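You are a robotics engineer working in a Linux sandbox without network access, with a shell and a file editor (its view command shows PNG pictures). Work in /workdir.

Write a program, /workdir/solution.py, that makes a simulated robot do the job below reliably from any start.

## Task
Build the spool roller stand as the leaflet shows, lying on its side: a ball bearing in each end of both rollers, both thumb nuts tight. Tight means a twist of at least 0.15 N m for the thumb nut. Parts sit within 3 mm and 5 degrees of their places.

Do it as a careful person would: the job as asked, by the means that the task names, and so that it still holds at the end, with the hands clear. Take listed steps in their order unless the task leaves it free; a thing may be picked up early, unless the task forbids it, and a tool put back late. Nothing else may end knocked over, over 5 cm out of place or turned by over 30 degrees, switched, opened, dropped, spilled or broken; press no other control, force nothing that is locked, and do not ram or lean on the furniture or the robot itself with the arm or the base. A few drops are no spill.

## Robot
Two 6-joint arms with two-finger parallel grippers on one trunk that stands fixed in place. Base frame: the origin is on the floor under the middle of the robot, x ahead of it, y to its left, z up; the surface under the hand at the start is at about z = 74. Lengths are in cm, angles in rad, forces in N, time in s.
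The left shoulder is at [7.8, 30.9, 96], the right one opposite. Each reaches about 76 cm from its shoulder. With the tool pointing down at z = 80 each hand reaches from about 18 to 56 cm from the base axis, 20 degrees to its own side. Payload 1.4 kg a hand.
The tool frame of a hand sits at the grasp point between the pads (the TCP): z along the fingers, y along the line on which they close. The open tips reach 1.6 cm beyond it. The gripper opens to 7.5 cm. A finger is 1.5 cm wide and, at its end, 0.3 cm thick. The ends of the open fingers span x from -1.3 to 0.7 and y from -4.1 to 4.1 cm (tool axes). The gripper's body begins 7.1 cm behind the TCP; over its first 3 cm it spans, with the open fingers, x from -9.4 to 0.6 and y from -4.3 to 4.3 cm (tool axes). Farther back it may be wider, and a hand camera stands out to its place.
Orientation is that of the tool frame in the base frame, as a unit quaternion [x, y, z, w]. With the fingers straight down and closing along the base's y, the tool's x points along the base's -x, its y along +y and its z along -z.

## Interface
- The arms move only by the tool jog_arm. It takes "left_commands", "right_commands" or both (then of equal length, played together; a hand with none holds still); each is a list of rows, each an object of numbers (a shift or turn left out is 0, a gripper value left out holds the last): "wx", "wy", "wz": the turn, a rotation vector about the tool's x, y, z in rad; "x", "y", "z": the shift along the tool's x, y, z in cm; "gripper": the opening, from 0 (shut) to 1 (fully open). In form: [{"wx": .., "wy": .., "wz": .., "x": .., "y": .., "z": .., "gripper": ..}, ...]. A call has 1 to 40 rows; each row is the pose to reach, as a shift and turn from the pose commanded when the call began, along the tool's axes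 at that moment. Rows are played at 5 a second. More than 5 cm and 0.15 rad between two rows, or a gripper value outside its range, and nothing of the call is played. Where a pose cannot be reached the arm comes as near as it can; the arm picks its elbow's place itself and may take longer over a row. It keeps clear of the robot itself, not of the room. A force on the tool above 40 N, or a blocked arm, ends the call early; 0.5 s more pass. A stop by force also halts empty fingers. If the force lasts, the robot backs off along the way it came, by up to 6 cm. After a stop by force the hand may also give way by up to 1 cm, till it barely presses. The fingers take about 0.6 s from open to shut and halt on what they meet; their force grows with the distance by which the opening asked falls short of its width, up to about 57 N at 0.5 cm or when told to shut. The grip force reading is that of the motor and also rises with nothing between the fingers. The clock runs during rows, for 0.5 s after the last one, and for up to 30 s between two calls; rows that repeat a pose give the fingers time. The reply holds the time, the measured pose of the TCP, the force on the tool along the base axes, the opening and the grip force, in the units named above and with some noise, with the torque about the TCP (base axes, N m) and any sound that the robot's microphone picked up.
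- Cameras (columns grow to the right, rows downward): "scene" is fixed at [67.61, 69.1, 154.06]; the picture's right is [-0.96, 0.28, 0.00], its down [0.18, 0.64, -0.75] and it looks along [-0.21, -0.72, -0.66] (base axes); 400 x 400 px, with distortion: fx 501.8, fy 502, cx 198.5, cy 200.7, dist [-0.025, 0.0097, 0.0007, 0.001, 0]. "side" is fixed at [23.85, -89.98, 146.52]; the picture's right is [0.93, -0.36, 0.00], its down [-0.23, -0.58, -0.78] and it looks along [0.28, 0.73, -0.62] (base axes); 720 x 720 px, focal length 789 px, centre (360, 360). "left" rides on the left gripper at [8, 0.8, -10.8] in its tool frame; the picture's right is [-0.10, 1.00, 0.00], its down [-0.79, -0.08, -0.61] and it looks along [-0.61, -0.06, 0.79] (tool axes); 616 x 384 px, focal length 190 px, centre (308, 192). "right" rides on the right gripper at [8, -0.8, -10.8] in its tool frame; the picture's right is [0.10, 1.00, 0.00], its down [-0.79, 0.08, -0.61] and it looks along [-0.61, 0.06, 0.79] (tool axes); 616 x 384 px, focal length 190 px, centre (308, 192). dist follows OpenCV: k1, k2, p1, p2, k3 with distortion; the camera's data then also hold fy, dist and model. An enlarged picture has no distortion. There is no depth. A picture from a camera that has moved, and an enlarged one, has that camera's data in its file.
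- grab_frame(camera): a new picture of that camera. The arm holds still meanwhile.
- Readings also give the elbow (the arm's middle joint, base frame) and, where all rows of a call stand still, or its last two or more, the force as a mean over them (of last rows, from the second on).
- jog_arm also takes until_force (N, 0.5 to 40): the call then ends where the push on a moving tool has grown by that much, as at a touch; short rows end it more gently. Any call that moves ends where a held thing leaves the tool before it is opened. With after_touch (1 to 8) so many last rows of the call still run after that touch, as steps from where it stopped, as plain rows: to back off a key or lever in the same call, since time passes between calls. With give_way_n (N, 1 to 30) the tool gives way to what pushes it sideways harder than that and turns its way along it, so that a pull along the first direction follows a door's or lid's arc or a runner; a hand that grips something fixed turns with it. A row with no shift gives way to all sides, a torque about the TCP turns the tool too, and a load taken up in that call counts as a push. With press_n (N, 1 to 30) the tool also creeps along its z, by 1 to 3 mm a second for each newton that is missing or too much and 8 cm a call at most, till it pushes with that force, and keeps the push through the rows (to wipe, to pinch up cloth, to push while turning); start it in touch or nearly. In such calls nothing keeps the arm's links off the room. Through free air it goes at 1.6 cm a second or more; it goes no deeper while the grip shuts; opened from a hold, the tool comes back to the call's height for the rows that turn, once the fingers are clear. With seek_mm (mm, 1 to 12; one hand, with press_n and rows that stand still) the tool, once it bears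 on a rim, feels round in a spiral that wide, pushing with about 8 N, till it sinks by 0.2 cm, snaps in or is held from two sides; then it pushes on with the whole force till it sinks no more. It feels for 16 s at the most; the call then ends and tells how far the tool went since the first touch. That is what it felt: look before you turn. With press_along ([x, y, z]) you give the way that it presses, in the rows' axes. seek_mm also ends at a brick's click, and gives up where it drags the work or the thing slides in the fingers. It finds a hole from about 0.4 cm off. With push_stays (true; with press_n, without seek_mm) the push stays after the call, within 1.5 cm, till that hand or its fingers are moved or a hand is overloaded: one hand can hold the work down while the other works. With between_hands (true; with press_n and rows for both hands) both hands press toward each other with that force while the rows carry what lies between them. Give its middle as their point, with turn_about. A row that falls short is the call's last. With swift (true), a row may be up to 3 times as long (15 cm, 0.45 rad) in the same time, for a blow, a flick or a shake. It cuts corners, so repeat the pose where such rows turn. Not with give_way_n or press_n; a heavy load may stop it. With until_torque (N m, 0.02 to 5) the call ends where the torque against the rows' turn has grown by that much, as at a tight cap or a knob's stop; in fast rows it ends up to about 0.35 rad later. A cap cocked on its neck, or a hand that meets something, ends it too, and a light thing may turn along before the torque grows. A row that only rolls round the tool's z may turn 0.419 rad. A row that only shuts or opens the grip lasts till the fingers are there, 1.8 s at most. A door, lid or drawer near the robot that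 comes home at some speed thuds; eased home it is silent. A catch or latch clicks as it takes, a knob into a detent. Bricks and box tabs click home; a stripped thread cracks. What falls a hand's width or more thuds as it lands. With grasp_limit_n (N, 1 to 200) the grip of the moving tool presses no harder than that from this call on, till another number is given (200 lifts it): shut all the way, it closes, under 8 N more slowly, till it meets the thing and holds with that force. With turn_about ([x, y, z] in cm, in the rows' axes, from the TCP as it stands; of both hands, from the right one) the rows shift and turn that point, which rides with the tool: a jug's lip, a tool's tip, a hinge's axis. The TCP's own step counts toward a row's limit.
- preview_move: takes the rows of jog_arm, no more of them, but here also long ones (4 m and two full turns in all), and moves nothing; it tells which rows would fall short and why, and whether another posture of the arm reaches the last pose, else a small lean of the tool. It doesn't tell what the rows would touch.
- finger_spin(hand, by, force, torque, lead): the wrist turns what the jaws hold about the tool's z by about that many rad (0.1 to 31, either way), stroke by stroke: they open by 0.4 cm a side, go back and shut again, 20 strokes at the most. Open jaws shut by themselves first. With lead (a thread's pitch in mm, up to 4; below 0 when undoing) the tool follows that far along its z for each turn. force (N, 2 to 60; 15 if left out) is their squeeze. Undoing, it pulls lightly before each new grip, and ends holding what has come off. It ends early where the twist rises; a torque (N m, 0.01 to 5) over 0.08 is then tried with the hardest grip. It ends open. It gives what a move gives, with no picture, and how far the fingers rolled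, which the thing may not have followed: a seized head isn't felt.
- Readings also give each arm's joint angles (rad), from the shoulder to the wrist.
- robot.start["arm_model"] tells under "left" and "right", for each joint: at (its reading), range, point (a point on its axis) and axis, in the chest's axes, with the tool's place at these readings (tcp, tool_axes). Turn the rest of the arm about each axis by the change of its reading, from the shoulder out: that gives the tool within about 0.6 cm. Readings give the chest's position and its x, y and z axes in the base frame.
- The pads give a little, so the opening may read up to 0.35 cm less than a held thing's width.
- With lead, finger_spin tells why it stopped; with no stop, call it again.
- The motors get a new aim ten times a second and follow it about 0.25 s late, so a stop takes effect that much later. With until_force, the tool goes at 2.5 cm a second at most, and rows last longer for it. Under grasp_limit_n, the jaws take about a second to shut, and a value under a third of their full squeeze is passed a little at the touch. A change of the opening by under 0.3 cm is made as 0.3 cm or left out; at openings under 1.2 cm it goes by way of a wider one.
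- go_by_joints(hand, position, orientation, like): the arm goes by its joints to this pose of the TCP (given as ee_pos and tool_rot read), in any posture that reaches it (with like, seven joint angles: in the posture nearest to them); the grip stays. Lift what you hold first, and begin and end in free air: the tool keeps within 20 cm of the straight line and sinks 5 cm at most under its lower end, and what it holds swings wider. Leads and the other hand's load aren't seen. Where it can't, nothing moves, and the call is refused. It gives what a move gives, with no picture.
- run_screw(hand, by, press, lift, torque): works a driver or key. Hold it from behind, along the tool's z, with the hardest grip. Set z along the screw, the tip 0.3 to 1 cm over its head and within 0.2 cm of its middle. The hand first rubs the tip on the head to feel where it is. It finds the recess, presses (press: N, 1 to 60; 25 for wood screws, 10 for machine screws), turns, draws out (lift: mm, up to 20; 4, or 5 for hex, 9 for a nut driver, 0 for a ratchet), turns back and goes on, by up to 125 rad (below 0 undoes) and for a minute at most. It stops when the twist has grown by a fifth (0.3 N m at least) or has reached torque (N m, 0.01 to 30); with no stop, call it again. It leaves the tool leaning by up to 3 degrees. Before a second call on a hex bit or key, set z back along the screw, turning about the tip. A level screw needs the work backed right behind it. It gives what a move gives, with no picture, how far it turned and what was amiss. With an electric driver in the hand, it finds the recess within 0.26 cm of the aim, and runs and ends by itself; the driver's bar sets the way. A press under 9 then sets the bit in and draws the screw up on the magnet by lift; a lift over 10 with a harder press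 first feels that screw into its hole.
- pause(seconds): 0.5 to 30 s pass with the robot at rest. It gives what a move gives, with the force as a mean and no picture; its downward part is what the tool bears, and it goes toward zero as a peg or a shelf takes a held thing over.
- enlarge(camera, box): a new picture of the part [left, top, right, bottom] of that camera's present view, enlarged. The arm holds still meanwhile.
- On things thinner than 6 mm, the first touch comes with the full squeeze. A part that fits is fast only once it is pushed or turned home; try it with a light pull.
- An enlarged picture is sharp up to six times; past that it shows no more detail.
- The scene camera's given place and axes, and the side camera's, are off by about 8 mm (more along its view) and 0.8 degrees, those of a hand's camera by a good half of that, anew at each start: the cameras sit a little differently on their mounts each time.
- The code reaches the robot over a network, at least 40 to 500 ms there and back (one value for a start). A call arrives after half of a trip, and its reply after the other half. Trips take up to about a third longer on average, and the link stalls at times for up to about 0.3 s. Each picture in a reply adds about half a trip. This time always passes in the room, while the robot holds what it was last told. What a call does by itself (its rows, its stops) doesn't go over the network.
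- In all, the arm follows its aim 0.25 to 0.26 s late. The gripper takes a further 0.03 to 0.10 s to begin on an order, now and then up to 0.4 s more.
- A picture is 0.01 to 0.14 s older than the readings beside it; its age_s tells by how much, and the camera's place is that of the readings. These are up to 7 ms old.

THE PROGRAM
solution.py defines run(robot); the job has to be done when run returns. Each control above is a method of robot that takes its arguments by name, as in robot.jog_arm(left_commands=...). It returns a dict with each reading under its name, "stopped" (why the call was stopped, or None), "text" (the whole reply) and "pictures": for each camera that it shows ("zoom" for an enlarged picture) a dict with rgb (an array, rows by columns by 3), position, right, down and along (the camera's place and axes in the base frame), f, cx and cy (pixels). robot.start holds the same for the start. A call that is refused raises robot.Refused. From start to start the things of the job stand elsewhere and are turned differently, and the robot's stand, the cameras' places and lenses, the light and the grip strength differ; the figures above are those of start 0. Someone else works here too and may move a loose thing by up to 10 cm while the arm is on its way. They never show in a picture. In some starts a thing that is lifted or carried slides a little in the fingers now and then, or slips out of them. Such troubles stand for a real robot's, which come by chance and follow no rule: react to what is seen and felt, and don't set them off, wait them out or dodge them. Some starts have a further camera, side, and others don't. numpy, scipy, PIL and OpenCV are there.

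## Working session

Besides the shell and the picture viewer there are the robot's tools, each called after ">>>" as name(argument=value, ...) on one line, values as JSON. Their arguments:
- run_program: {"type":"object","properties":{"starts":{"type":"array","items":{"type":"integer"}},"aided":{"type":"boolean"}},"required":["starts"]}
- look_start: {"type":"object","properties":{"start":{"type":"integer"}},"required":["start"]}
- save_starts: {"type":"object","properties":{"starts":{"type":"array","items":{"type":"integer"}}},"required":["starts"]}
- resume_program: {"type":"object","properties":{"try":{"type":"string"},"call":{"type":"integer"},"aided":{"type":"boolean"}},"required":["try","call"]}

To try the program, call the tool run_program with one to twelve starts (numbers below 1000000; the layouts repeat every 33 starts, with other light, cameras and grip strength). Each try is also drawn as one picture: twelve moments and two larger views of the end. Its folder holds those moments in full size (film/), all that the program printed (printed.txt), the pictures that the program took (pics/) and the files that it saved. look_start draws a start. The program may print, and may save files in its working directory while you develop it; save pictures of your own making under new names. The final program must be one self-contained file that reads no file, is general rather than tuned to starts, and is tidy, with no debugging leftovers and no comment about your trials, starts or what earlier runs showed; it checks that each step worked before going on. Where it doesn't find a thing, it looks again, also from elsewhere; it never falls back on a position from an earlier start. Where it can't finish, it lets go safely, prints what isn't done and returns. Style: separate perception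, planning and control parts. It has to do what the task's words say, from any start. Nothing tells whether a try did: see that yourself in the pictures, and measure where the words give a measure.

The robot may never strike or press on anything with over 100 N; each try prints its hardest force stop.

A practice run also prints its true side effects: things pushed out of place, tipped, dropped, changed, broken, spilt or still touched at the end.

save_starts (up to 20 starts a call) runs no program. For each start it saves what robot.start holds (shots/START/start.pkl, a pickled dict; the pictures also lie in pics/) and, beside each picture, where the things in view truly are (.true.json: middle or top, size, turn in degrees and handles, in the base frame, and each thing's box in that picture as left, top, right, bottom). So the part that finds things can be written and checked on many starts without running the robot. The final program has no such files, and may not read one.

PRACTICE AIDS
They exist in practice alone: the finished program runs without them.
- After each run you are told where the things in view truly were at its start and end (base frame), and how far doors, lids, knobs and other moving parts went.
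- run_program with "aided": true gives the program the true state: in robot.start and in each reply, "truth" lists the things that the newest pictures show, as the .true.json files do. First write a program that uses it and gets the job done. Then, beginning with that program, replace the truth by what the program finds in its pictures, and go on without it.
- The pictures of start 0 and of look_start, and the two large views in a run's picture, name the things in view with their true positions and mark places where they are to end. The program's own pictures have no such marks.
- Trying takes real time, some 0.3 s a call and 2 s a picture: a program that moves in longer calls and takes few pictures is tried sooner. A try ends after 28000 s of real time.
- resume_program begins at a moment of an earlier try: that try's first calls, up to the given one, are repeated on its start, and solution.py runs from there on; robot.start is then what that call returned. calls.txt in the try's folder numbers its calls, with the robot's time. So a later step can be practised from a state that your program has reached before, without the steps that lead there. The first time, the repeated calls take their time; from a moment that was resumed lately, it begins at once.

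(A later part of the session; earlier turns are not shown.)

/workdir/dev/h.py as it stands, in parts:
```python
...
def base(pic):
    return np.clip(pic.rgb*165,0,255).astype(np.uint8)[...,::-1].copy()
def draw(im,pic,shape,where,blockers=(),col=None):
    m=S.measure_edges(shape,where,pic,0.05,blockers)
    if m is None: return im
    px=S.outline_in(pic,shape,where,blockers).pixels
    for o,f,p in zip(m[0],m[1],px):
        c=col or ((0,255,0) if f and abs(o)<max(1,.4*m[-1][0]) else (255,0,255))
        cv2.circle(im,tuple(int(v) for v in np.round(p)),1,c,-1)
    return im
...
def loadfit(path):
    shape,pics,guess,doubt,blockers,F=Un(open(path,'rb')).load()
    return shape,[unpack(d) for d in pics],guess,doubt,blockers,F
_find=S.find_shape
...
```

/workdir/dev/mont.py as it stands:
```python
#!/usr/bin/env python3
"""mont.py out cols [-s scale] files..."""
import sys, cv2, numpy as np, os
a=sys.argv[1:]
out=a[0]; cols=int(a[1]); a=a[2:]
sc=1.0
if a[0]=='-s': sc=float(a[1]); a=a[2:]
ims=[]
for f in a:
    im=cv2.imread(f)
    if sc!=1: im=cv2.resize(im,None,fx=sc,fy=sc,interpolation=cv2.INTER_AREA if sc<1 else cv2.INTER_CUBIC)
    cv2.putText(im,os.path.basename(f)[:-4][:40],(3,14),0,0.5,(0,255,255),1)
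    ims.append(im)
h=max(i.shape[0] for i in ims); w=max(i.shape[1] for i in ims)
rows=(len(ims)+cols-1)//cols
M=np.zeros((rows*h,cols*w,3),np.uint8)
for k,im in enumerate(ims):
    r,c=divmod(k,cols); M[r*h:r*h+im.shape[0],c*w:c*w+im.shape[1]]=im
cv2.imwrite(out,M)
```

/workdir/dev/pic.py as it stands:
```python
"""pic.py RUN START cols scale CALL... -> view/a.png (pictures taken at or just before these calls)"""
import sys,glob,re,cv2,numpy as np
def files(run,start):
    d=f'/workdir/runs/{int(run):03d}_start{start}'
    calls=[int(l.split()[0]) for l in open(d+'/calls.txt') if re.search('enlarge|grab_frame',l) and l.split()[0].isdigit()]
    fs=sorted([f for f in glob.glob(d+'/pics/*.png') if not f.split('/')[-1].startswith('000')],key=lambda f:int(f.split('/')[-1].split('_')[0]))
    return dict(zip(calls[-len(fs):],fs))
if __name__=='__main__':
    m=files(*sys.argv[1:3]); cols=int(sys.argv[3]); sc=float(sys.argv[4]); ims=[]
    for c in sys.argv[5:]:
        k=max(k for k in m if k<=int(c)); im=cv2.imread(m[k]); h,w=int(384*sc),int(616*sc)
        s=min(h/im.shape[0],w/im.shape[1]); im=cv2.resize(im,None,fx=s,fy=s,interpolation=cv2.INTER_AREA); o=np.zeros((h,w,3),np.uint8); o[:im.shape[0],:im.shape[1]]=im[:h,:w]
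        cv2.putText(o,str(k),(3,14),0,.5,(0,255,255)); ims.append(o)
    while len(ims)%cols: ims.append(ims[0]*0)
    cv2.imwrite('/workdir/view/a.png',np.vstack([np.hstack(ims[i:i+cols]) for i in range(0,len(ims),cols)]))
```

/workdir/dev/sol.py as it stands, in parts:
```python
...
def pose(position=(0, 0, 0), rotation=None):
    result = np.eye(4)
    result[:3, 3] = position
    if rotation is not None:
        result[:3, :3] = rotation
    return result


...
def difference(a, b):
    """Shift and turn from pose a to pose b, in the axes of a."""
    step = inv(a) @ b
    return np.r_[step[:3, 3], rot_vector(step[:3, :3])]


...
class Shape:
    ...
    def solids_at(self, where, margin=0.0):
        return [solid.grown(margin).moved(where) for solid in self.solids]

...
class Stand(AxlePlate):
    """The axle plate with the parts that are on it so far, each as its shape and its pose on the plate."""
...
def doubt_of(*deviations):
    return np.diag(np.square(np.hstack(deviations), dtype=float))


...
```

View /workdir/view/a.png

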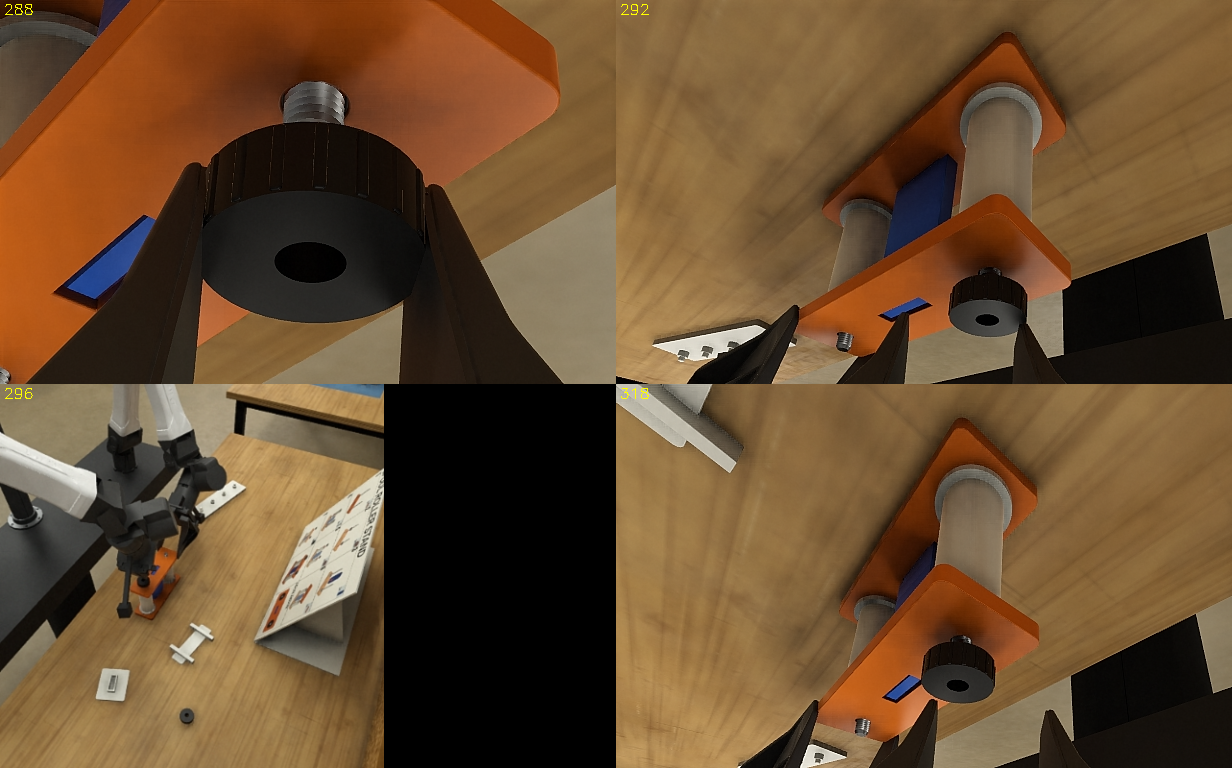

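```bash
cd /workdir && for s in 21 5; do echo "=== $s"; W=170 dev/lg 30 $s 7 7 | grep -v NEW | head -16; done;  for s in 23 14; do echo "=== $s"; W=170 dev/lg 30 $s 9 9 | grep -v NEW | head -30; done
```

```text
=== 21
STEP 7 fitting a bearing
  pick [236] bearing left at [48.42 46.75 75.59] tilt 20 course 8 cost 0.2
   pick miss [-0.22 1.7 0.29 -0.06 0.11 -0.53] F[-0.3, -1.2, 1.5] w3.79
   in hand [-2. 2.03 2.38 0.1 0.43 -0.52] F[-0.2, 0.2, -1.5] w2.05
  TROUBLE [246] Trouble the bearing cannot be put down as it is held < best_goal fit attempt drive run <module> _run_code
  RECOVER [246] False
  stand at [252] [45.84 4.04 74.01] 67
  TROUBLE [252] Trouble the bearing cannot be put down as it is held < best_goal fit attempt drive run <module> _run_code
  RECOVER [252] False
  stand at [257] [45.82 4.05 74.01] 67
  TROUBLE [257] Trouble the bearing cannot be put down as it is held < best_goal fit attempt drive run <module> _run_code
  RECOVER [257] True
  stand at [262] [45.81 4.06 74.01] 67
  set down [(array([39., 16.]), 0)]
  TROUBLE [262] Trouble the bearing cannot be put down as it is held < best_goal set_down put_aside recover attempt
  RECOVER [262] False
=== 5
STEP 7 fitting a bearing
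  pick [218] bearing right at [40.96 12.46 75.6] tilt 25 course 52 cost 0.5
   pick miss [0.26 -0.53 -0.02 0.27 0.29 0.21] F[-1.1, -1.2, 1.8] w3.77
   in hand [1.08 1.11 3. 0.68 -0.51 0.3] F[1.7, 2.9, -1.5] w2.06
  TROUBLE [230] Trouble the bearing cannot be put down as it is held < best_goal fit attempt drive run <module> _run_code
  RECOVER [230] False
  stand at [236] [46.49 -3.76 74.] 99
  TROUBLE [236] Trouble the bearing cannot be put down as it is held < best_goal fit attempt drive run <module> _run_code
  RECOVER [236] False
  stand at [241] [46.49 -3.78 74.] 99
  TROUBLE [241] Trouble the bearing cannot be put down as it is held < best_goal fit attempt drive run <module> _run_code
  RECOVER [241] True
  stand at [246] [46.49 -3.77 74.] 99
  set down [(array([40., -19.]), 0)]
  TROUBLE [246] Trouble the bearing cannot be put down as it is held < best_goal set_down put_aside recover attempt
  RECOVER [246] False
=== 23
STEP 9 fitting a side plate
  pick [393] side plate right at [45.53 -18.36 75.21] tilt 10 course 61 cost 0.0
   pick miss [0.4 0.55 0.03 -0.24 0.24 0.15] F[-0.2, -0.9, 1.6] w6.8
   in hand [0.57 -0.02 1.18 -0.31 -0.26 0.08] F[0.5, 0.0, -2.8] w4.9
   offset [407] [0.13 80.96 36.43 0.18 0.48 0.28]
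  forget [411] axle plate [35.05 -0.11 74.]
  TROUBLE [411] Missing the axle plate is not where it was < locate measure approach insert fit attempt
  RECOVER [411] False
  stand at [427] [35.13 -0.15 74.] 92
   offset [431] [-1.98 81.9 36.29 0.56 0.16 -0.24]
   offset [435] [0.37 0.06 31.21 -0.37 -0.03 0.42]
  forget [439] axle plate [35.07 -0.13 74.]
  TROUBLE [439] Missing the axle plate is not where it was < locate measure line_up insert fit attempt
  RECOVER [439] False
  stand at [455] [35.11 -0.15 74.] 92
   offset [459] [-0.32 80.44 38.58 0.1 0.11 -0.46]
  forget [463] axle plate [35.08 -0.12 74.]
  TROUBLE [463] Missing the axle plate is not where it was < locate measure approach insert fit attempt
  RECOVER [463] True
  stand at [479] [35.12 -0.12 74.] 91
  set down [(array([30., -20.]), 0)]
  TROUBLE [479] Trouble the side plate cannot be put down as it is held < best_goal set_down put_aside recover attempt
  RECOVER [479] False
  stand at [493] [35.12 0.02 74.] 92
   offset [496] [0.35 79.34 39.55 0.12 0.11 0.77]
  forget [500] axle plate [35.08 -0.06 74.]
  TROUBLE [500] Missing the axle plate is not where it was < locate measure approach insert fit attempt
  RECOVER [500] False
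  stand at [516] [35.13 -0.11 74.] 92
   offset [520] [-1.3 80.49 38.01 0.21 0.13 -0.49]
=== 14
STEP 9 fitting a side plate
  pick [401] side plate right at [48.64 -23.43 75.19] tilt 40 course 90 cost 1.9
   pick miss [0.16 -0.39 0.41 -0.18 0.31 0.28] F[0.1, -0.3, 1.3] w6.76
   in hand [-0.16 0.12 1.78 -0.5 -0.3 0.06] F[0.4, -0.2, -2.2] w4.9
   offset [415] [-2.13 77.72 36.99 -0.92 0.22 -0.67]
   offset [418] [0.82 1.39 24.88 0.64 -0.32 0.55]
   offset [421] [-0.3 -1.23 22.24 0.01 0.25 0.08]
   offset [424] [0.1 0.59 19.8 0.31 0.25 -0.12]
   offset [427] [0.4 -0.7 21.75 -0.28 0.11 -0.12]
   offset [430] [-0.01 -1.07 20.43 -0.34 0.15 -0.28]
   offset [433] [0.8 0.04 20.94 -0.15 0.17 -0.11]
   lowered 0.90 [0.99 0.51 10.41 -0.16 0.26 -0.29] F[1.0, 0.4, 0.4] w4.9
   offset [436] [1.75 0.24 10.97 -0.12 0.25 -0.06]
   lowered -0.10 [1.18 -0.44 2.57 -0.11 0.26 -0.06] F[-1.1, 0.3, 1.0] w4.9
   offset [439] [1.35 -0.3 3.63 0.16 0.35 0.04]
   lowered 2.95 [1.14 -1.05 27.22 -0.11 0.33 0.1] F[-1.8, -0.1, -1.6] w4.9
   offset [442] [0.64 0.1 25.83 -0.27 0.28 -0.02]
   offset [445] [-0.96 0.87 17.77 0.09 0.39 -0.24]
   offset [448] [-0.49 -0.83 22.58 -0.02 0.32 -0.35]
   offset [451] [-0.14 0.3 19.31 0.05 0.48 -0.29]
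   lowered 0.90 [0.19 -0.03 9.8 -0.07 0.31 -0.06] F[5.7, 2.6, -0.7] w4.9
   lowered -0.10 [0.59 -0.11 2.55 -0.07 0.32 -0.06] F[-4.2, -1.6, -1.6] w4.9
   offset [455] [0.84 -0.31 4.22 0.09 0.41 0.08]
   lowered 2.95 [0.74 -2.16 29.36 -0.46 0.39 -0.03] F[-0.6, 0.1, -1.6] w4.9
   offset [458] [1.05 -1.3 28.03 -0.68 0.29 -0.08]
   offset [461] [-0.24 -0.16 19.36 -0.21 0.37 -0.21]
   lowered 0.90 [0.16 -0.21 10.93 -0.27 0.37 -0.06] F[4.8, 1.0, 0.9] w4.9
   offset [464] [1.02 -0.39 11.29 -0.11 0.38 -0.07]
   lowered -0.10 [0.93 -0.61 3.32 -0.11 0.38 -0.07] F[2.6, 0.4, 1.0] w4.9
   offset [467] [0.88 -0.31 4.57 -0.02 0.33 0.09]
```

```bash
cd /workdir && python3 dev/pic.py 30 14 2 1 438 439 455 467; W=170 dev/lg 30 14 9 9 | grep -v NEW | tail -22; sed -n '/^class Plate/,/^class Fallen/p' src/b_shapes.py
```

```text
  stand at [477] [49. 2.74 74.] 108
  TROUBLE [477] Trouble the side plate cannot be put down as it is held < best_goal fit attempt drive run <module> _run_code
  RECOVER [477] False
  stand at [482] [49.01 2.75 74.] 108
  TROUBLE [482] Trouble the side plate cannot be put down as it is held < best_goal fit attempt drive run <module> _run_code
  RECOVER [482] True
  stand at [487] [49.01 2.76 74.] 108
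  set down [(array([48., -45.]), 0)]
  TROUBLE [487] Trouble the side plate cannot be put down as it is held < best_goal set_down put_aside recover attempt
  RECOVER [487] False
  stand at [492] [49. 2.79 74.] 108
  TROUBLE [492] Trouble the side plate cannot be put down as it is held < best_goal fit attempt drive run <module> _run_code
  RECOVER [492] False
  stand at [497] [49.02 2.85 74.] 108
  TROUBLE [497] Trouble the side plate cannot be put down as it is held < best_goal fit attempt drive run <module> _run_code
  RECOVER [497] True
  stand at [502] [49.06 2.89 74.] 108
  set down [(array([48., -45.]), 0)]
  TROUBLE [502] Trouble the side plate cannot be put down as it is held < best_goal set_down put_aside recover attempt
         ^^^^^
           ~~~~~~~~~~~~~~^^^^^^^^^^^^^^^^^^^^^^^^^^^^
sol.Trouble: the side plate cannot be put down as it is held
class Plate(Shape):
    """What the two plates have in common."""
    name, height, rests = "plate", 0.8, (0.6,)
    length, width, thickness = 15.0, 5.0, 0.8
    slot = (3.07, 0.87)
    pitch = 5.2                   # from the middle to each axle
    axles = ((-pitch, 0.0), (pitch, 0.0))
    solids = [Block.box((-7.5, -2.5, 0), (7.5, 2.5, 0.8))]

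    def slab_edges(self, eye):
        top, bottom = (rectangle(self.length / 2, self.width / 2, z, 0.6) for z in (self.thickness, 0))
        slot = rectangle(self.slot[0] / 2, self.slot[1] / 2, self.thickness, 0.12, 0.15)
        return [rim(eye, top, TOP, "orange"), rim(eye, bottom, BOTTOM, "orange", weight=0.6),
                marking(eye, slot, "bright", inward=False)]

    def edges(self, eye):
        return Edges.join(self.slab_edges(eye))


class SidePlate(Plate):
    name, rests, play = "side plate", (1.2, 0.0), 0.04
    hole_radius, seat = 0.436, 8.5

    def edges(self, eye):
        holes = [marking(eye, circle(self.hole_radius, self.height, c, 16), "bright", False) for c in self.axles]
        return Edges.join(self.slab_edges(eye) + holes)


class AxlePlate(Plate):
    name, height, rests = "axle plate", 10.15, (0.0,)
    thread, radius, chamfer, flat = 8.6, 0.4, 0.13, 0.305
    solids = Plate.solids + [Block.column(0.38, 0.8, 10.0, c) for c in Plate.axles]

    def tip_edges(self, eye, among_greys=False):
        """The axles' tips, which may be lighter or darker than a grey background."""
        channel, shoulder = "any" if among_greys else "steel", self.height - self.chamfer
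        pieces = []
        for centre in self.axles:
            top = circle(self.flat if among_greys else self.radius - self.chamfer, self.height, centre, 24)
            pieces += [flanks(eye, self.radius, self.thread + 0.3, shoulder - 0.05, channel, centre, spacing=0.12),
                       rim(eye, circle(self.radius, shoulder, centre, 32), (0, 45), channel),
                       marking(eye, top, channel) if among_greys else rim(eye, top, (45, 90), channel)]
        return pieces

    def edges(self, eye):
        return Edges.join(self.slab_edges(eye) + self.tip_edges(eye))


class Bearing(Shape):
    name, height, rests, symmetry, play = "bearing", 0.7, (1.6, 0.0), 0, 0.03
    fit_error, depth_error = (0.03, 0.015), 0.012
    radius = 1.1
    seal = (0.617, 0.933)
    solids = [Block.column(1.1, 0, 0.7)]

    def edges(self, eye):
        return Edges.join([marking(eye, circle(self.seal[1], self.height), "red"),
                           marking(eye, circle(self.seal[0], self.height, count=32), "red", inward=False)])


class Roller(Shape):
    name, height, symmetry = "roller", 7.4, 0
    fit_error, depth_error = (0.03, 0.004), 0.005
    radius, flange_radius, flange, mouth = 1.5, 1.9, 0.3, 1.2
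    solids = [Block.column(1.5, 0, 7.4), Block.column(1.9, 0, 0.3), Block.column(1.9, 7.1, 7.4)]

    def edges(self, eye):
        pieces = [flanks(eye, self.radius, self.flange + 0.2, self.height - self.flange - 0.2, "pale"),
                  marking(eye, circle(self.mouth, self.height, count=40), "bright", inward=False)]
        for bottom in (0, self.height - self.flange):
            for z, face in ((bottom, BOTTOM), (bottom + self.flange, TOP)):
                edges = rim(eye, circle(self.flange_radius, z, count=64), face, "pale")
                pieces.append(self.against_background(eye, edges, self.solids[:1]))
        return Edges.join(pieces)


class Brace(Shape):
    name, height, rests = "cross brace", 9.1, (0.5,)
    fit_error, depth_error = (0.03, 0.006), 0.005
    width, thickness = 4.2, 0.8
    tab_width, tab = 3.0, 0.7
    solids = [Block.box((-2.1, -0.4, 0.7), (2.1, 0.4, 8.4)), Block.box((-1.5, -0.4, 0.1), (1.5, 0.4, 9.0))]

    def edges(self, eye):
        x, y, tab_x = self.width / 2, self.thickness / 2, self.tab_width / 2
        edges = Edges.join([box_outline(eye, (-x, -y, self.tab), (x, y, self.height - self.tab), "blue"),
                            box_outline(eye, (-tab_x, -y, self.height - self.tab), (tab_x, y, self.height - 0.08),
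                                        "blue", skip=-UP)])
        return self.against_background(eye, edges, [solid.grown(-0.05) for solid in self.solids])


class Nut(Shape):
    name, height, symmetry = "thumb nut", 1.4, 0
    fit_error, depth_error = (0.04, 0.02), 0.01
    radius, boss, bore = 1.4, 0.4, 0.43
    start, seat, lead = 10.05, 9.3, 0.125      # heights on the stand at which its thread takes and ends
    solids = [Block.column(1.4, 0.4, 1.4), Block.column(0.7, 0, 0.4)]

    def edges(self, eye):
        return Edges.join([rim(eye, circle(self.radius, self.height, count=64), TOP, "dark"),
                           rim(eye, circle(self.radius, self.boss, count=64), BOTTOM, "dark"),
                           flanks(eye, self.radius + 0.03, self.boss + 0.1, self.height - 0.1, "dark", weight=0.5),
                           marking(eye, circle(self.bore, self.height, count=16), "dark")])


class Fallen(Shape):
```

View /workdir/view/a.png

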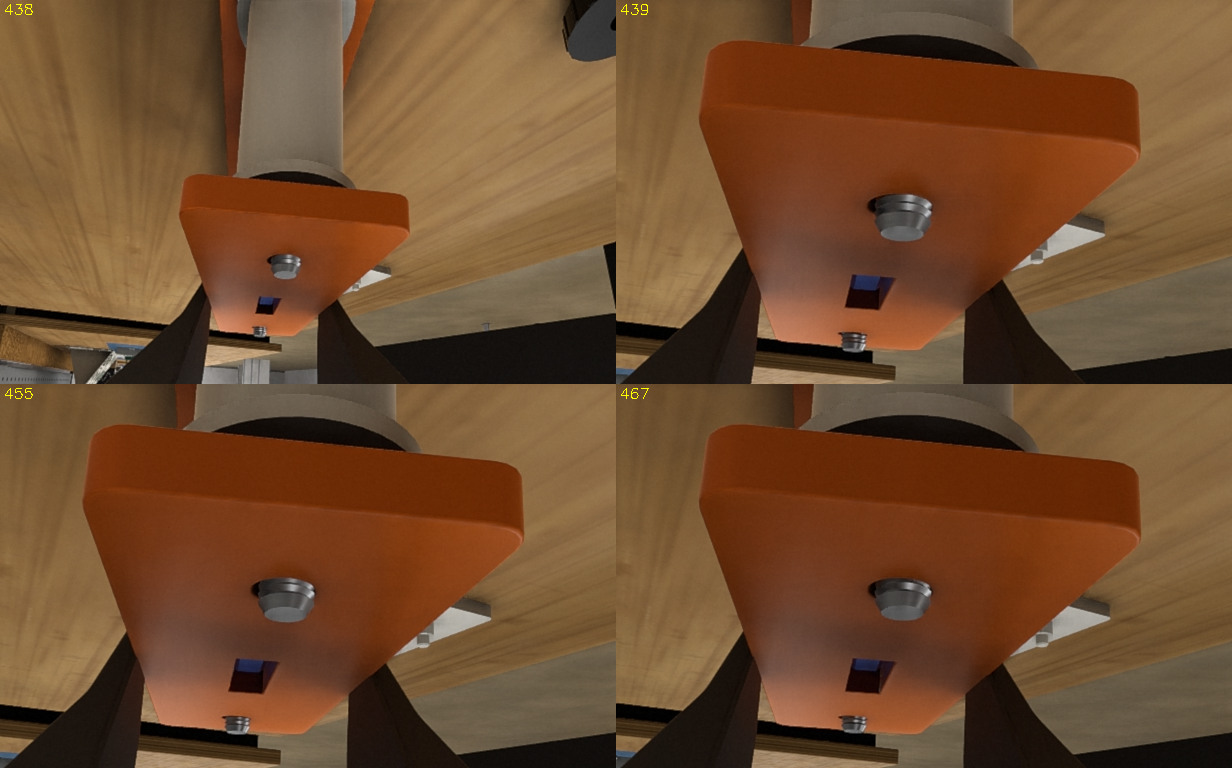

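```bash
cd /workdir && sed -n '/pick \[393\]/,/RECOVER \[411\]/p' runs/030_start23/log.txt | cut -c1-200 | sed -E 's/ +/ /g'; sed -n '/offset \[435\]/,/RECOVER \[439\]/p' runs/030_start23/log.txt | cut -c1-200 | sed -E 's/ +/ /g'; ls runs/030_start23/f | grep -E "^(2[0-9][0-9])" | tr '\n' ' '; grep -E "TROUBLE|search|found" runs/030_start23/log.txt | head -8 | cut -c1-150; cat src/c_vision.py
```

```text
 pick [393] side plate right at [ 45.53 -18.36 75.21] tilt 10 course 61 cost 0.0
 fit 252 [396] side plate 206/216 at [ 45.53 -18.44 75.29] d [-0.06 -0.04 0.08] [-0.07 0.34 0.02] sd [0.23 0.23 0.17]
 fit 253 [396] thumb nut 83/ 86 at [ 56.57 -31.27 73.22] d [-0.3 0.08 -0.77] [-0.48 -0.67 -0.03] sd [0.16 0.1 0.25]
 fit 254 [398] side plate 212/216 at [ 45.44 -18.41 75.21] d [-0.1 0.06 -0.01] [-0.02 0.25 0.01] sd [0.26 0.26 0.14]
 fit 255 [401] side plate 209/216 at [ 45.47 -18.38 75.17] d [-0.03 0.02 -0.05] [-0.18 0.01 -0.02] sd [0.13 0.13 0.1 ]
 pick miss [ 0.4 0.55 0.03 -0.24 0.24 0.15] F[-0.2, -0.9, 1.6] w6.8
 fit 256 [404] side plate 145/179 at [ 45.5 -18.32 77.72] d [ 0.01 -0. 0.11] [-0.31 -0.02 -0.03] sd [0.3 0.04 0.3 ]
 in hand [ 0.57 -0.02 1.18 -0.31 -0.26 0.08] F[0.5, 0.0, -2.8] w4.9
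 fit 257 [407] side plate 156/179 at [26.95 -0.25 86.14] d [ 0. 0.02 -0. ] [ 0.26 -0.03 0.07] sd [0.3 0.04 0.3 ]
 fit 258 [407] axle plate 1024/1193 at [35.03 0.03 73.98] d [ 0.08 0.06 -0.02] [ 0.08 -0.34 0.2 ] sd [0.36 0.35 0.18]
 offset [407] [ 0.13 80.96 36.43 0.18 0.48 0.28]
 fit 259 [410] side plate 155/180 at [35.09 -0.09 85.65] d [ 0.01 0. -0.01] [-0.08 0.02 0.06] sd [0.3 0.04 0.3 ]
 fit 260 [410] axle plate 54/ 94 at [35.09 -0.14 74.09] d [-0.03 -0.04 0.1 ] [-0.05 -0.02 -0.17] sd [0.2 0.2 0.14]
 fit 261 [411] axle plate 41/ 72 at [35.15 -0.13 74.1 ] d [-0.02 -0.1 0.11] [-0.11 -0.06 -0.64] sd [0.57 0.57 0.2 ]
 forget [411] axle plate [35.05 -0.11 74. ]
 TROUBLE [411] Missing the axle plate is not where it was < locate measure approach insert fit attempt
 RECOVER [411] False
 offset [435] [ 0.37 0.06 31.21 -0.37 -0.03 0.42]
 fit 280 [438] side plate 161/179 at [35.11 -0.08 84.54] d [-0. -0. -0.] [-0.02 -0.06 -0.02] sd [0.3 0.04 0.3 ]
 fit 281 [438] axle plate 43/ 76 at [35.04 -0.13 74.03] d [-0. 0.03 0.03] [-0.01 -0.01 -0. ] sd [0.1 0.11 0.13]
 fit 282 [439] axle plate 33/ 60 at [35.03 -0.13 74.03] d [0. 0.04 0.03] [-0.02 -0.02 0.1 ] sd [0.54 0.55 0.19]
 forget [439] axle plate [35.07 -0.13 74. ]
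 TROUBLE [439] Missing the axle plate is not where it was < locate measure line_up insert fit attempt
 RECOVER [439] False
237_trouble.jpg 260.pkl 260_1_axle.jpg 260_axle.jpg 261.pkl 261_axle.jpg 261_trouble.jpg 262.pkl 262_axle.jpg 263.pkl 263_axle.jpg 264.pkl 264_axle.jpg 265.pkl 265_axle.jpg 266.pkl 266_axle.jpg 267.pkl 267_axle.jpg 268.pkl 268_axle.jpg 269.pkl 269_axle.jpg 270.pkl 270_axle.jpg 271.pkl 271_axle.jpg 272.pkl 272_axle.jpg 273.pkl 273_axle.jpg 278.pkl 278_1_axle.jpg 278_axle.jpg 279_axle.jpg 281.pkl 281_1_axle.jpg 281_axle.jpg 282.pkl 282_axle.jpg 282_trouble.jpg 283.pkl 283_axle.jpg 284.pkl 284_axle.jpg 285.pkl 285_axle.jpg 286.pkl 286_axle.jpg 287.pkl 287_axle.jpg 288.pkl 288_axle.jpg 289.pkl 289_axle.jpg 290.pkl 290_axle.jpg 291.pkl 291_axle.jpg 292.pkl 292_axle.jpg 293.pkl 293_axle.jpg 294.pkl 294_axle.jpg 299.pkl 299_1_axle.jpg 299_axle.jpg   TROUBLE [256] Trouble the bearing does not go in < insert fit attempt drive run <module> _run_code
  TROUBLE [266] Trouble the left arm did not get to its place < travel approach insert fit attempt drive run
  TROUBLE [275] Trouble the left arm did not get to its place < travel approach insert fit attempt drive run
  TROUBLE [364] Trouble the bearing does not go in < insert fit attempt drive run <module> _run_code
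  TROUBLE [411] Missing the axle plate is not where it was < locate measure approach insert fit attempt
  TROUBLE [439] Missing the axle plate is not where it was < locate measure line_up insert fit attempt
  TROUBLE [463] Missing the axle plate is not where it was < locate measure approach insert fit attempt
  TROUBLE [479] Trouble the side plate cannot be put down as it is held < best_goal set_down put_aside recover attempt


# ======================================================================================
# Perception: pictures, and fitting a shape to the edges in them
# ======================================================================================

WOOD = np.array([1.0, 0.72, 0.39])
CHANNELS = {                      # weights on red, green and blue once the bench has the colour WOOD
    "orange": (1.0, -1.39, 0.0),
    "red": (1.0, -0.5, -0.5),
    "blue": (-0.8, 0.0, 0.8),
    "pale": (-0.39, 0.0, 1.0),
    "steel": (-0.39, 0.0, 1.0),
    "bright": (0.5, 0.4, 0.1),
    "dark": (0.5, 0.4, 0.1),
    "any": (0.4, 0.4, 0.3),       # edges in this channel may rise or fall
}
CHANNEL_INDEX = {name: i for i, name in enumerate(CHANNELS)}


def camera_pose(data):
    return pose(data["position"], nearest_rotation(np.column_stack([data["right"], data["down"], data["along"]])))


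def colour_gains(rgb):
    """The factors that give the bench in this picture the colour WOOD."""
    colours = rgb.reshape(-1, 3) + 1.0
    redder, yellower = np.log(colours[:, 0] / colours[:, 1]), np.log(colours[:, 1] / colours[:, 2])
    wooden = (redder > 0.05) & (redder < 0.55) & (yellower > 0.4) & (yellower < 0.95) & (colours[:, 0] > 60)
    return WOOD / np.median(colours[wooden] if wooden.any() else colours, axis=0)


class Picture:
    """A picture with its camera's pose and its colours scaled to those of the bench."""

    def __init__(self, data, gains):
        self.rgb = data["rgb"].astype(np.float32) * gains.astype(np.float32)
        self.pose = camera_pose(data)
        self.f = float(data["f"])
        self.centre = np.array([data["cx"], data["cy"]], float) - 0.5
        self.size = np.array(self.rgb.shape[1::-1])
        self.channels = self.rgb @ np.array(list(CHANNELS.values()), np.float32).T
        steel, dark = (self.channels[..., CHANNEL_INDEX[name]] for name in ("steel", "dark"))
        steel[:], dark[:] = steel.clip(None, 0.22), -np.sqrt(dark + 0.01)
        self.blockers = []
        self.known_gradients = {}

    def project(self, points):
        local = apply(inv(self.pose), points)
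        return self.centre + self.f * local[..., :2] / np.maximum(local[..., 2:], 0.1)

    def ray(self, pixels):
        flat = (np.asarray(pixels, float) - self.centre) / self.f
        return unit(np.concatenate([flat, np.ones_like(flat[..., :1])], -1)) @ self.pose[:3, :3].T

    def on_level(self, pixels, height):
        """Where the rays through these pixels meet a level plane."""
        rays = self.ray(pixels)
        reach = (height - self.pose[2, 3]) / np.minimum(rays[..., 2:], -1e-3)
        return self.pose[:3, 3] + rays * reach

    def holds(self, pixels, margin=2):
        return np.all((pixels >= margin) & (pixels <= self.size - 1 - margin), axis=-1)

    def sample(self, pixels, image=None):
        image = self.rgb if image is None else image
        grid = np.asarray(pixels, np.float32).reshape(len(pixels), -1, 2)
        values = cv2.remap(image, grid[..., 0], grid[..., 1], cv2.INTER_LINEAR, borderMode=cv2.BORDER_REPLICATE)
        return values.reshape(np.shape(pixels)[:-1] + image.shape[2:])

    def gradients(self, blur):
        """For each pixel and channel, the rise across an edge that is about blur pixels wide."""
        if blur not in self.known_gradients:
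            smooth = cv2.GaussianBlur(self.channels, (0, 0), blur)
            self.known_gradients[blur] = np.stack(np.gradient(smooth, axis=(1, 0)), -1) * 2.5 * blur
        return self.known_gradients[blur]

    def sees(self, points, blockers=()):
        """Which of these points lie in the picture and behind none of the solids."""
        eye = self.pose[:3, 3]
        seen = self.holds(self.project(points)) & ((points - eye) @ self.pose[:3, 2] > 1)
        for solid in itertools.chain(self.blockers, blockers):
            seen[seen] = ~solid.blocks(eye, points[seen])
        return seen


@dataclass
class Fit:
    pose: np.ndarray
    spread: np.ndarray            # covariance of the shift and turn, in the shape's axes
    matched: np.ndarray           # for each edge point in view, whether it lies on an edge

    def good(self, share=0.6, count=20):
        return self.matched.sum() >= max(count, share * len(self.matched))


def edge_offsets(picture, pixels, normals, channels, reach):
    """Along each normal, the offset of the likeliest rising edge within reach, and whether there is one."""
    stride = max(0.5, reach.max() / 12)
    steps = np.arange(-reach.max() - 2, reach.max() + 2.01, stride)
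    sideways = np.array([-1.5, 0.0, 1.5])[:, None] * np.stack([-normals[:, 1], normals[:, 0]], -1)[:, None]
    grid = pixels[:, None, None] + steps[:, None, None] * normals[:, None, None] + sideways[:, None]
    profiles = np.zeros(grid.shape[:2], np.float32)
    for channel in np.unique(channels):
        rows = channels == channel
        profiles[rows] = picture.sample(grid[rows], picture.channels[..., channel]).mean(-1)
    blur = max(0.8 / stride, 0.8)
    taps = np.arange(-int(3 * blur + 0.5), int(3 * blur + 0.5) + 1)
    kernel = taps * np.exp(-0.5 * (taps / blur) ** 2)
    rise = cv2.filter2D(profiles, -1, (kernel / kernel[taps > 0].sum())[None].astype(np.float32),
                        borderType=cv2.BORDER_REPLICATE)
    rise = np.where((channels == CHANNEL_INDEX["any"])[:, None], np.abs(rise), rise)
    middle = rise[:, 1:-1]
    peaks = (middle > rise[:, :-2]) & (middle >= rise[:, 2:]) & (middle > 0.02)
    merit = np.where(peaks, np.sqrt(np.clip(middle, 0, 0.25)) * np.exp(-0.5 * (steps[1:-1] / reach[:, None]) ** 2), 0)
    best = merit.argmax(1) + 1
    rows = np.arange(len(best))
    before, at, after = rise[rows, best - 1], rise[rows, best], rise[rows, best + 1]
    offsets = steps[best] + stride * 0.5 * (before - after) / np.minimum(before - 2 * at + after, -1e-9)
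    return offsets, merit.max(1) > 0


@dataclass
class Outline:
    """The edge points of a shape as a picture would show them."""
    edges: Edges
    pixels: np.ndarray
    normals: np.ndarray
    slopes: np.ndarray            # pixels along the normal for each shift and turn of the shape
    scale: float                  # pixels per cm


def outline_in(picture, shape, where, blockers=()):
    to_camera = inv(picture.pose) @ where
    eye = inv(to_camera)[:3, 3]
    edges = shape.edges(eye)
    seen = picture.sees(apply(where, edges.points), blockers)
    for solid in shape.solids:
        seen[seen] = ~solid.blocks(eye, edges.points[seen])
    if seen.sum() < 3:
        return None
    edges = edges.subset(seen)
    local = apply(to_camera, edges.points)
    pixels = picture.centre + picture.f * local[:, :2] / local[:, 2:]
    slope = np.zeros((len(local), 2, 3))
    slope[:, 0, 0] = slope[:, 1, 1] = 1
    slope[:, :, 2] = -local[:, :2] / local[:, 2:]
    slope = (picture.f / local[:, 2])[:, None, None] * slope @ to_camera[:3, :3]
    along = unit(np.einsum("nij,nj->ni", slope, edges.tangents))
    normals = np.stack([-along[:, 1], along[:, 0]], -1)
    normals *= np.sign(np.einsum("ni,nij,nj->n", normals, slope, edges.rising) + 1e-12)[:, None]
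    push = np.einsum("ni,nij->nj", normals, slope)
    slopes = np.hstack([push, np.cross(edges.points, push)])
    return Outline(edges, pixels, normals, slopes, picture.f / np.median(local[:, 2]))


def measure_edges(shape, where, picture, reach_cm, blockers):
    """For the shape's edge points in view: offsets to the picture's edges, and how a step changes them."""
    outline = outline_in(picture, shape, where, blockers)
    if outline is None:
        return None
    reach = np.maximum(2.0, (reach_cm + outline.edges.play) * outline.scale + 2 * (outline.edges.play > 0))
    offsets, found = edge_offsets(picture, outline.pixels, outline.normals, outline.edges.channels, reach)
    found &= (outline.edges.channels != CHANNEL_INDEX["any"]) | (reach_cm < 0.1)
    return offsets, found, outline.slopes, outline.edges.weights, reach


def search_shape(shape, picture, guesses, radius, blockers=(), grain=0.12):
    """Slides each guess's outline over the picture by up to radius; gives the best pose and its score."""
    best = guesses[0], 0.0
    for guess in guesses:
        outline = outline_in(picture, shape, guess, blockers)
        if outline is None:
            continue
        stride = max(1.0, grain * outline.scale)
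        gradients = picture.gradients(round(stride))
        span = np.arange(-int(radius * outline.scale / stride), int(radius * outline.scale / stride) + 1) * stride
        shifts = np.stack(np.meshgrid(span, span), -1).reshape(-1, 2)
        shifts = shifts[np.hypot(*shifts.T) <= span[-1] + 1e-6]
        some = slice(None, None, 1 + len(outline.pixels) // 150)
        spots = np.clip(np.round(outline.pixels[some] + shifts[:, None]).astype(int), 0, picture.size - 1)
        local = gradients[spots[..., 1], spots[..., 0], outline.edges.channels[some]]
        across = np.einsum("snk,nk->sn", local, outline.normals[some])
        score = (np.clip(across / 0.08, 0, 1) * (across / (np.hypot(local[..., 0], local[..., 1]) + 1e-6)) ** 4).mean(1)
        score *= 1 - 0.1 * np.square(shifts).sum(1) / max(span[-1] ** 2, 1)
        if score.max() > best[1]:
            anchor = apply(guess, outline.edges.points.mean(0))
            moved = picture.on_level(picture.project(anchor) + shifts[score.argmax()], anchor[2])
            best = shifted(guess, moved - anchor), float(score.max())
    return best


def fit_shape(shape, pictures, guess, doubt, reach=0.6, blockers=(), start=None):
    """Moves a shape from a guessed pose onto the edges in the pictures.

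    doubt is the covariance of the guess: three shifts and three turns in the shape's axes.
    reach is how far from its edges the search starts.
    """
    stiffness = np.linalg.inv(doubt)
    where = guess if start is None else start
    result = Fit(where, doubt, np.zeros(0, bool))
    reaches = [r for r in reach * 0.6 ** np.arange(10) if r > 0.1] + [0.09, 0.07, 0.05]
    for reach_cm in [reach] + reaches:
        found = [measure_edges(shape, where, p, reach_cm, blockers) for p in pictures]
        found = [m for m in found if m is not None]
        if not found:
            return result
        offsets, valid, slopes, weights, limit = (np.concatenate(column) for column in zip(*found))
        drift = difference(guess, where)
        step = np.zeros(6)
        for share in (1.5, 1.0, 0.7, 0.5):
            width = np.maximum(limit * share, 1.2)
            misses = offsets - slopes @ step
            trust = weights * valid * np.clip(1 - (misses / width) ** 2, 0, 1) ** 2 / np.maximum(0.5 * width, 0.9) ** 2
            information = slopes.T @ (slopes * trust[:, None]) + stiffness
            step = np.linalg.solve(information, slopes.T @ (trust * offsets) - stiffness @ drift)
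        where = stepped(where, step)
        close = valid & (np.abs(offsets - slopes @ step) < np.maximum(0.4 * limit, 1.0))
        result = Fit(where, np.linalg.inv(information), close)
    return result


def doubt_of(*deviations):
    return np.diag(np.square(np.hstack(deviations), dtype=float))


def find_shape(shape, pictures, guess, doubt, blockers=()):
    """Fits a shape from the guess and, if that may be far off and does not fit well, after a coarse search."""
    shift, turn = (np.sqrt(np.linalg.eigvalsh(doubt[k:k + 3, k:k + 3])[-1]) for k in (0, 3))
    radius = np.linalg.norm(shape.skin(), axis=1).max()
    plain = fit_shape(shape, pictures, guess, doubt, 0.3, blockers)
    if shift + turn * radius < 0.15 or plain.good(0.95):
        return plain
    steps = int(min(2.5 * np.sqrt(doubt[5, 5]), shape.symmetry / 2) / (4 * DEG))
    guesses = [guess @ pose(rotation=rot_z(k * 4 * DEG)) for k in range(-steps, steps + 1)]
    start, _ = search_shape(shape, pictures[0], guesses, np.clip(3 * shift, 0.5, 4.0), blockers)
    searched = fit_shape(shape, pictures, guess, doubt, np.clip(2 * turn * radius, 0.3, 0.8), blockers, start)
    return max(plain, searched, key=lambda fit: fit.matched.sum() - 0.4 * len(fit.matched))


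def locate_camera(picture, nominal, opening):
    """The camera's true pose in the tool's axes, from the outline of the fingers."""
    fingers = FingerOutline(opening)
    picture.pose, picture.blockers = nominal, []
    span = np.arange(-1.4, 1.41, 0.07)
    shifts = np.stack(np.meshgrid(span, span), -1).reshape(-1, 2)
    gradients = picture.gradients(2)[:, :, CHANNEL_INDEX["bright"]]
    best, start = 0.0, np.eye(4)
    for depth in np.arange(-2.0, 2.01, 0.25):
        guess = pose(nominal[:3, 2] * depth)
        outline = outline_in(picture, fingers, guess)
        spots = np.clip(np.round(outline.pixels + shifts[:, None] * outline.scale).astype(int), 0, picture.size - 1)
        score = np.clip((gradients[spots[..., 1], spots[..., 0]] * outline.normals).sum(-1) / 0.15, 0, 1).mean(1)
        if score.max() > best:
            best, start = score.max(), shifted(guess, nominal[:3, :2] @ shifts[score.argmax()])
    fit = fit_shape(fingers, [picture], np.eye(4), doubt_of([1.0] * 3, [0.003] * 3), 0.2, start=start)
    return inv(fit.pose) @ nominal if fit.good(0.75) else None
```

```bash
cd /workdir && python3 dev/mont.py view/a.png 2 runs/030_start23/f/260_axle.jpg runs/030_start23/f/281_1_axle.jpg runs/030_start11/f/$(ls runs/030_start11/f | grep axle.jpg | tail -3 | head -1) runs/030_start22/f/$(ls runs/030_start22/f | grep axle.jpg | awk -F_ '$1>205' | head -1); ls runs/030_start22/f | grep axle.jpg | tr '\n' ' '; grep -B3 -E "forget \[(371|397)\]" runs/030_start22/log.txt | cut -c1-160; grep -B3 -E "forget \[(370|388)\]" runs/030_start11/log.txt | cut -c1-160; sed -n '/^class Stand/,/^class FingerOutline/p' src/b_shapes.py
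```

```text
235_axle.jpg 236_axle.jpg 237_axle.jpg 238_axle.jpg 239_axle.jpg 243_axle.jpg 244_axle.jpg 245_axle.jpg 248_axle.jpg 249_axle.jpg 250_axle.jpg 251_axle.jpg 254_axle.jpg 255_axle.jpg 256_axle.jpg 257_axle.jpg 264_axle.jpg 267_1_axle.jpg 267_axle.jpg 269_1_axle.jpg 269_axle.jpg 275_axle.jpg 280_axle.jpg 281_axle.jpg 282_axle.jpg 283_axle.jpg 284_axle.jpg 286_axle.jpg 287_axle.jpg 290_axle.jpg 291_axle.jpg 292_axle.jpg 293_axle.jpg 294_axle.jpg 297_axle.jpg 298_axle.jpg 300_axle.jpg 301_axle.jpg    stroke [368] right 160 tilt 30 twist -0.01 counted 9.66 seen 9.82 ([83.6, 85.1], 14.0) [38.51  5.02] 90
   fit 237 [370] axle plate 286/498 at [38.45  4.93 73.89] d [-0.09  0.06 -0.11] [ 0.21  0.21 -0.01] sd [0.24 0.26 0.18]
   fit 238 [371] axle plate 283/498 at [38.46  4.93 73.9 ] d [-0.09  0.05 -0.1 ] [0.21 0.26 0.  ] sd [0.58 0.6  0.24]
  forget [371] axle plate [38.51  5.02 74.  ]
--
   stroke [394] right 160 tilt 30 twist 0.05 counted 9.61 seen 9.74 ([83.6, 85.0], -144.0) [38.5  4.9] 91
   fit 243 [396] axle plate 252/453 at [38.56  4.84 73.86] d [-0.06 -0.06 -0.15] [0.16 0.23 0.71] sd [0.26 0.28 0.18]
   fit 244 [397] axle plate 269/454 at [38.57  4.83 73.87] d [-0.07 -0.07 -0.14] [0.15 0.43 0.82] sd [0.59 0.61 0.24]
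  forget [397] axle plate [38.5  4.9 74. ]
   fit 258 [384] axle plate 358/467 at [ 33.18 -11.07  74.07] d [-0.01 -0.07  0.06] [-0.14  0.16  0.06] sd [0.32 0.36 0.16]
   fit 259 [387] axle plate 253/460 at [ 33.25 -11.15  74.11] d [ 0.05 -0.01  0.1 ] [-0.17  0.3  -0.07] sd [0.15 0.18 0.1 ]
   fit 260 [388] axle plate 276/462 at [ 33.22 -11.1   74.12] d [-0.01 -0.03  0.12] [-0.24  0.73 -0.08] sd [0.54 0.57 0.15]
  forget [388] axle plate [ 33.25 -11.1   74.01]
class Stand(AxlePlate):
    """The axle plate with the parts that are on it so far, each as its shape and its pose on the plate."""

    def __init__(self, parts=()):
        self.parts = list(parts)
        self.solids = AXLE_PLATE.solids + [s for shape, seat in self.parts for s in shape.solids_at(seat)]

    def without(self, shape, seat):
        return Stand(part for part in self.parts if part[0] is not shape or norm(part[1][:3, 3] - seat[:3, 3]) > 2)

    def plus(self, shape, seat):
        return Stand(self.without(shape, seat).parts + [(shape, seat)])

    def has(self, shape, seat=None):
        if seat is None:
            return any(part is shape for part, _ in self.parts)
        return len(self.without(shape, seat).parts) < len(self.parts)

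    def pieces(self, where):
        return [(AXLE_PLATE, where)] + [(shape, where @ seat) for shape, seat in self.parts]

    def edges(self, eye):
        pieces = self.slab_edges(eye) + self.tip_edges(eye, self.has(ROLLER) and not self.has(SIDE_PLATE))
        for part in self.parts:
            shape, seat = part
            edges = shape.edges(apply(inv(seat), eye)).moved(seat)
            if shape in (ROLLER, BRACE):
                edges = edges.subset(edges.channels != CHANNEL_INDEX["bright"])
                behind = [s for other in self.parts if other is not part and other[0] in (ROLLER, BRACE)
                          for s in other[0].solids_at(other[1], 0.15)]
                edges = self.against_background(eye, edges, behind)
            if shape is SIDE_PLATE:
                edges = edges.subset(edges.channels == CHANNEL_INDEX["orange"])
            pieces.append(replace(edges, weights=edges.weights * (0.014 / shape.play) ** 2, play=edges.play + shape.play))
        return Edges.join(pieces)


class FingerOutline(Shape):
```

View /workdir/view/a.png

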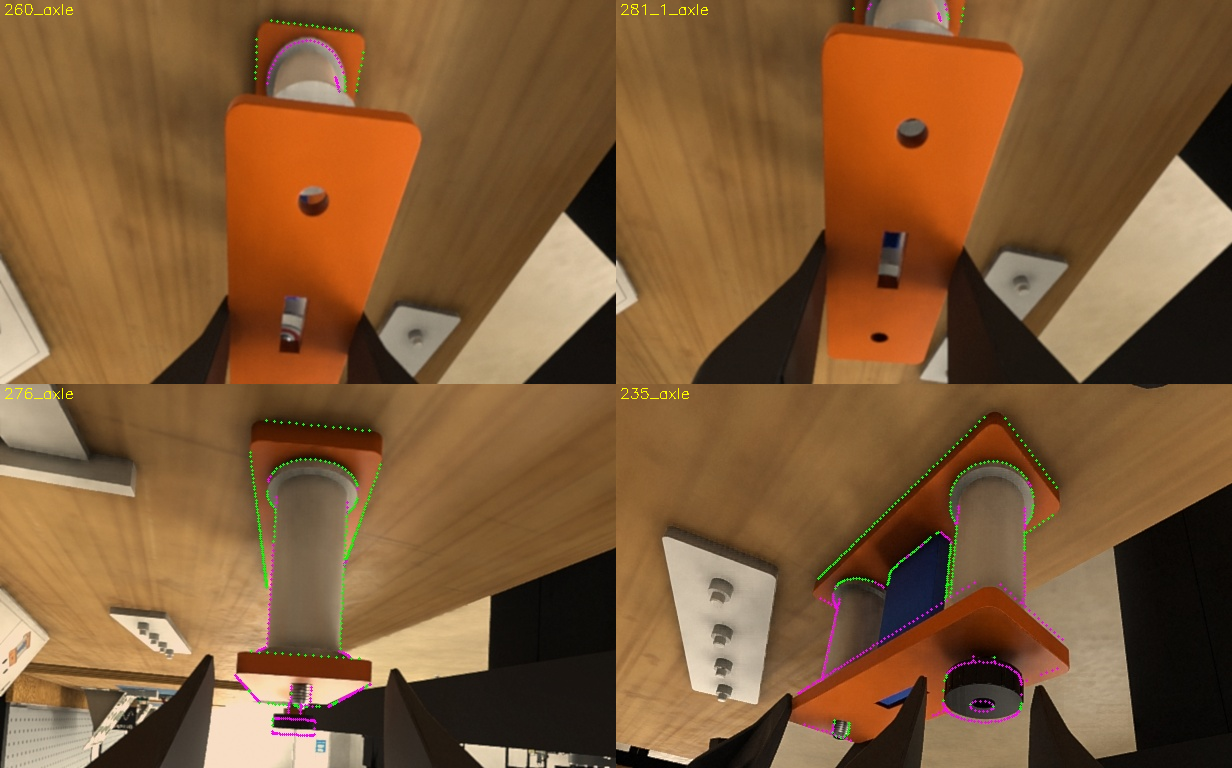

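```bash
cd /workdir && cat > dev/t_top.py <<'EOF'
import h as H, sol as S, numpy as np, sys, cv2
ims=[]
for f in sys.argv[1:]:
    shape,pics,guess,doubt,bl,F0=H.loadfit(f)
    print(f,F0.matched.sum(),len(F0.matched),S.difference(guess,F0.pose)*H.MM,'sd',np.sqrt(np.diag(doubt))*H.MM)
    d=doubt+S.doubt_of(.1,.1,.1,.03,.02,0)
    st=S.Stand([p for p in shape.parts if p[0] is not S.NUT])
    F=H._find(st,pics,guess,d,bl); print('  loose tilt',F.matched.sum(),len(F.matched),S.difference(guess,F.pose)*H.MM)
    seat=[p[1] for p in shape.parts if p[0] is S.SIDE_PLATE][0]
    bl2=bl+[s for p in shape.parts if p[0] is S.NUT for s in p[0].solids_at(guess@p[1],.2)]
    F2=H._find(S.SIDE_PLATE,pics,guess@seat,S.doubt_of(.3,.3,.3,.03,.03,.03),bl2); print('  side plate',F2.matched.sum(),len(F2.matched),S.difference(guess@seat,F2.pose)*H.MM, 'vs stand',S.difference(F.pose@seat,F2.pose)*H.MM)
    ims+=[H.draw(H.base(pics[-1]),pics[-1],st,F.pose,bl),H.draw(H.base(pics[-1]),pics[-1],S.SIDE_PLATE,F2.pose,bl2)]
cv2.imwrite('view/a.png',np.vstack([np.hstack(ims[i:i+2]) for i in range(0,len(ims),2)]))
EOF
python3 dev/t_top.py runs/030_start22/f/237.pkl runs/030_start22/f/243.pkl runs/030_start11/f/259.pkl
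```

```text
runs/030_start22/f/237.pkl 286 498 [-0.89  0.59 -1.08  0.21  0.21 -0.01] sd [2.43 2.65 1.78 0.37 0.34 0.96]
  loose tilt 268 430 [-1.18  0.49 -0.9   0.11  0.71  0.23]
  side plate 108 119 [-1.61  0.05  1.19 -0.52  0.85 -0.51] vs stand [-1.5  -0.26  2.07 -0.63  0.15 -0.74]
runs/030_start22/f/243.pkl 252 453 [-0.55 -0.58 -1.47  0.16  0.23  0.71] sd [2.56 2.79 1.77 0.37 0.34 0.97]
  loose tilt 244 405 [-0.82 -0.65 -1.32  0.14  0.63  0.9 ]
  side plate 105 120 [-1.21 -0.94  0.47 -0.04  0.66  0.26] vs stand [-1.34 -0.06  1.78 -0.18  0.03 -0.64]
runs/030_start11/f/259.pkl 253 460 [ 0.46 -0.08  1.01 -0.17  0.3  -0.07] sd [1.46 1.75 1.01 0.34 0.27 0.64]
  loose tilt 232 399 [ 1.72  0.27 -0.9  -0.22 -1.9  -0.54]
  side plate 79 140 [-1.21 -2.73 -1.17  0.23  0.94 -0.5 ] vs stand [-2.27 -2.14 -0.28  0.01 -0.95  0.04]
```

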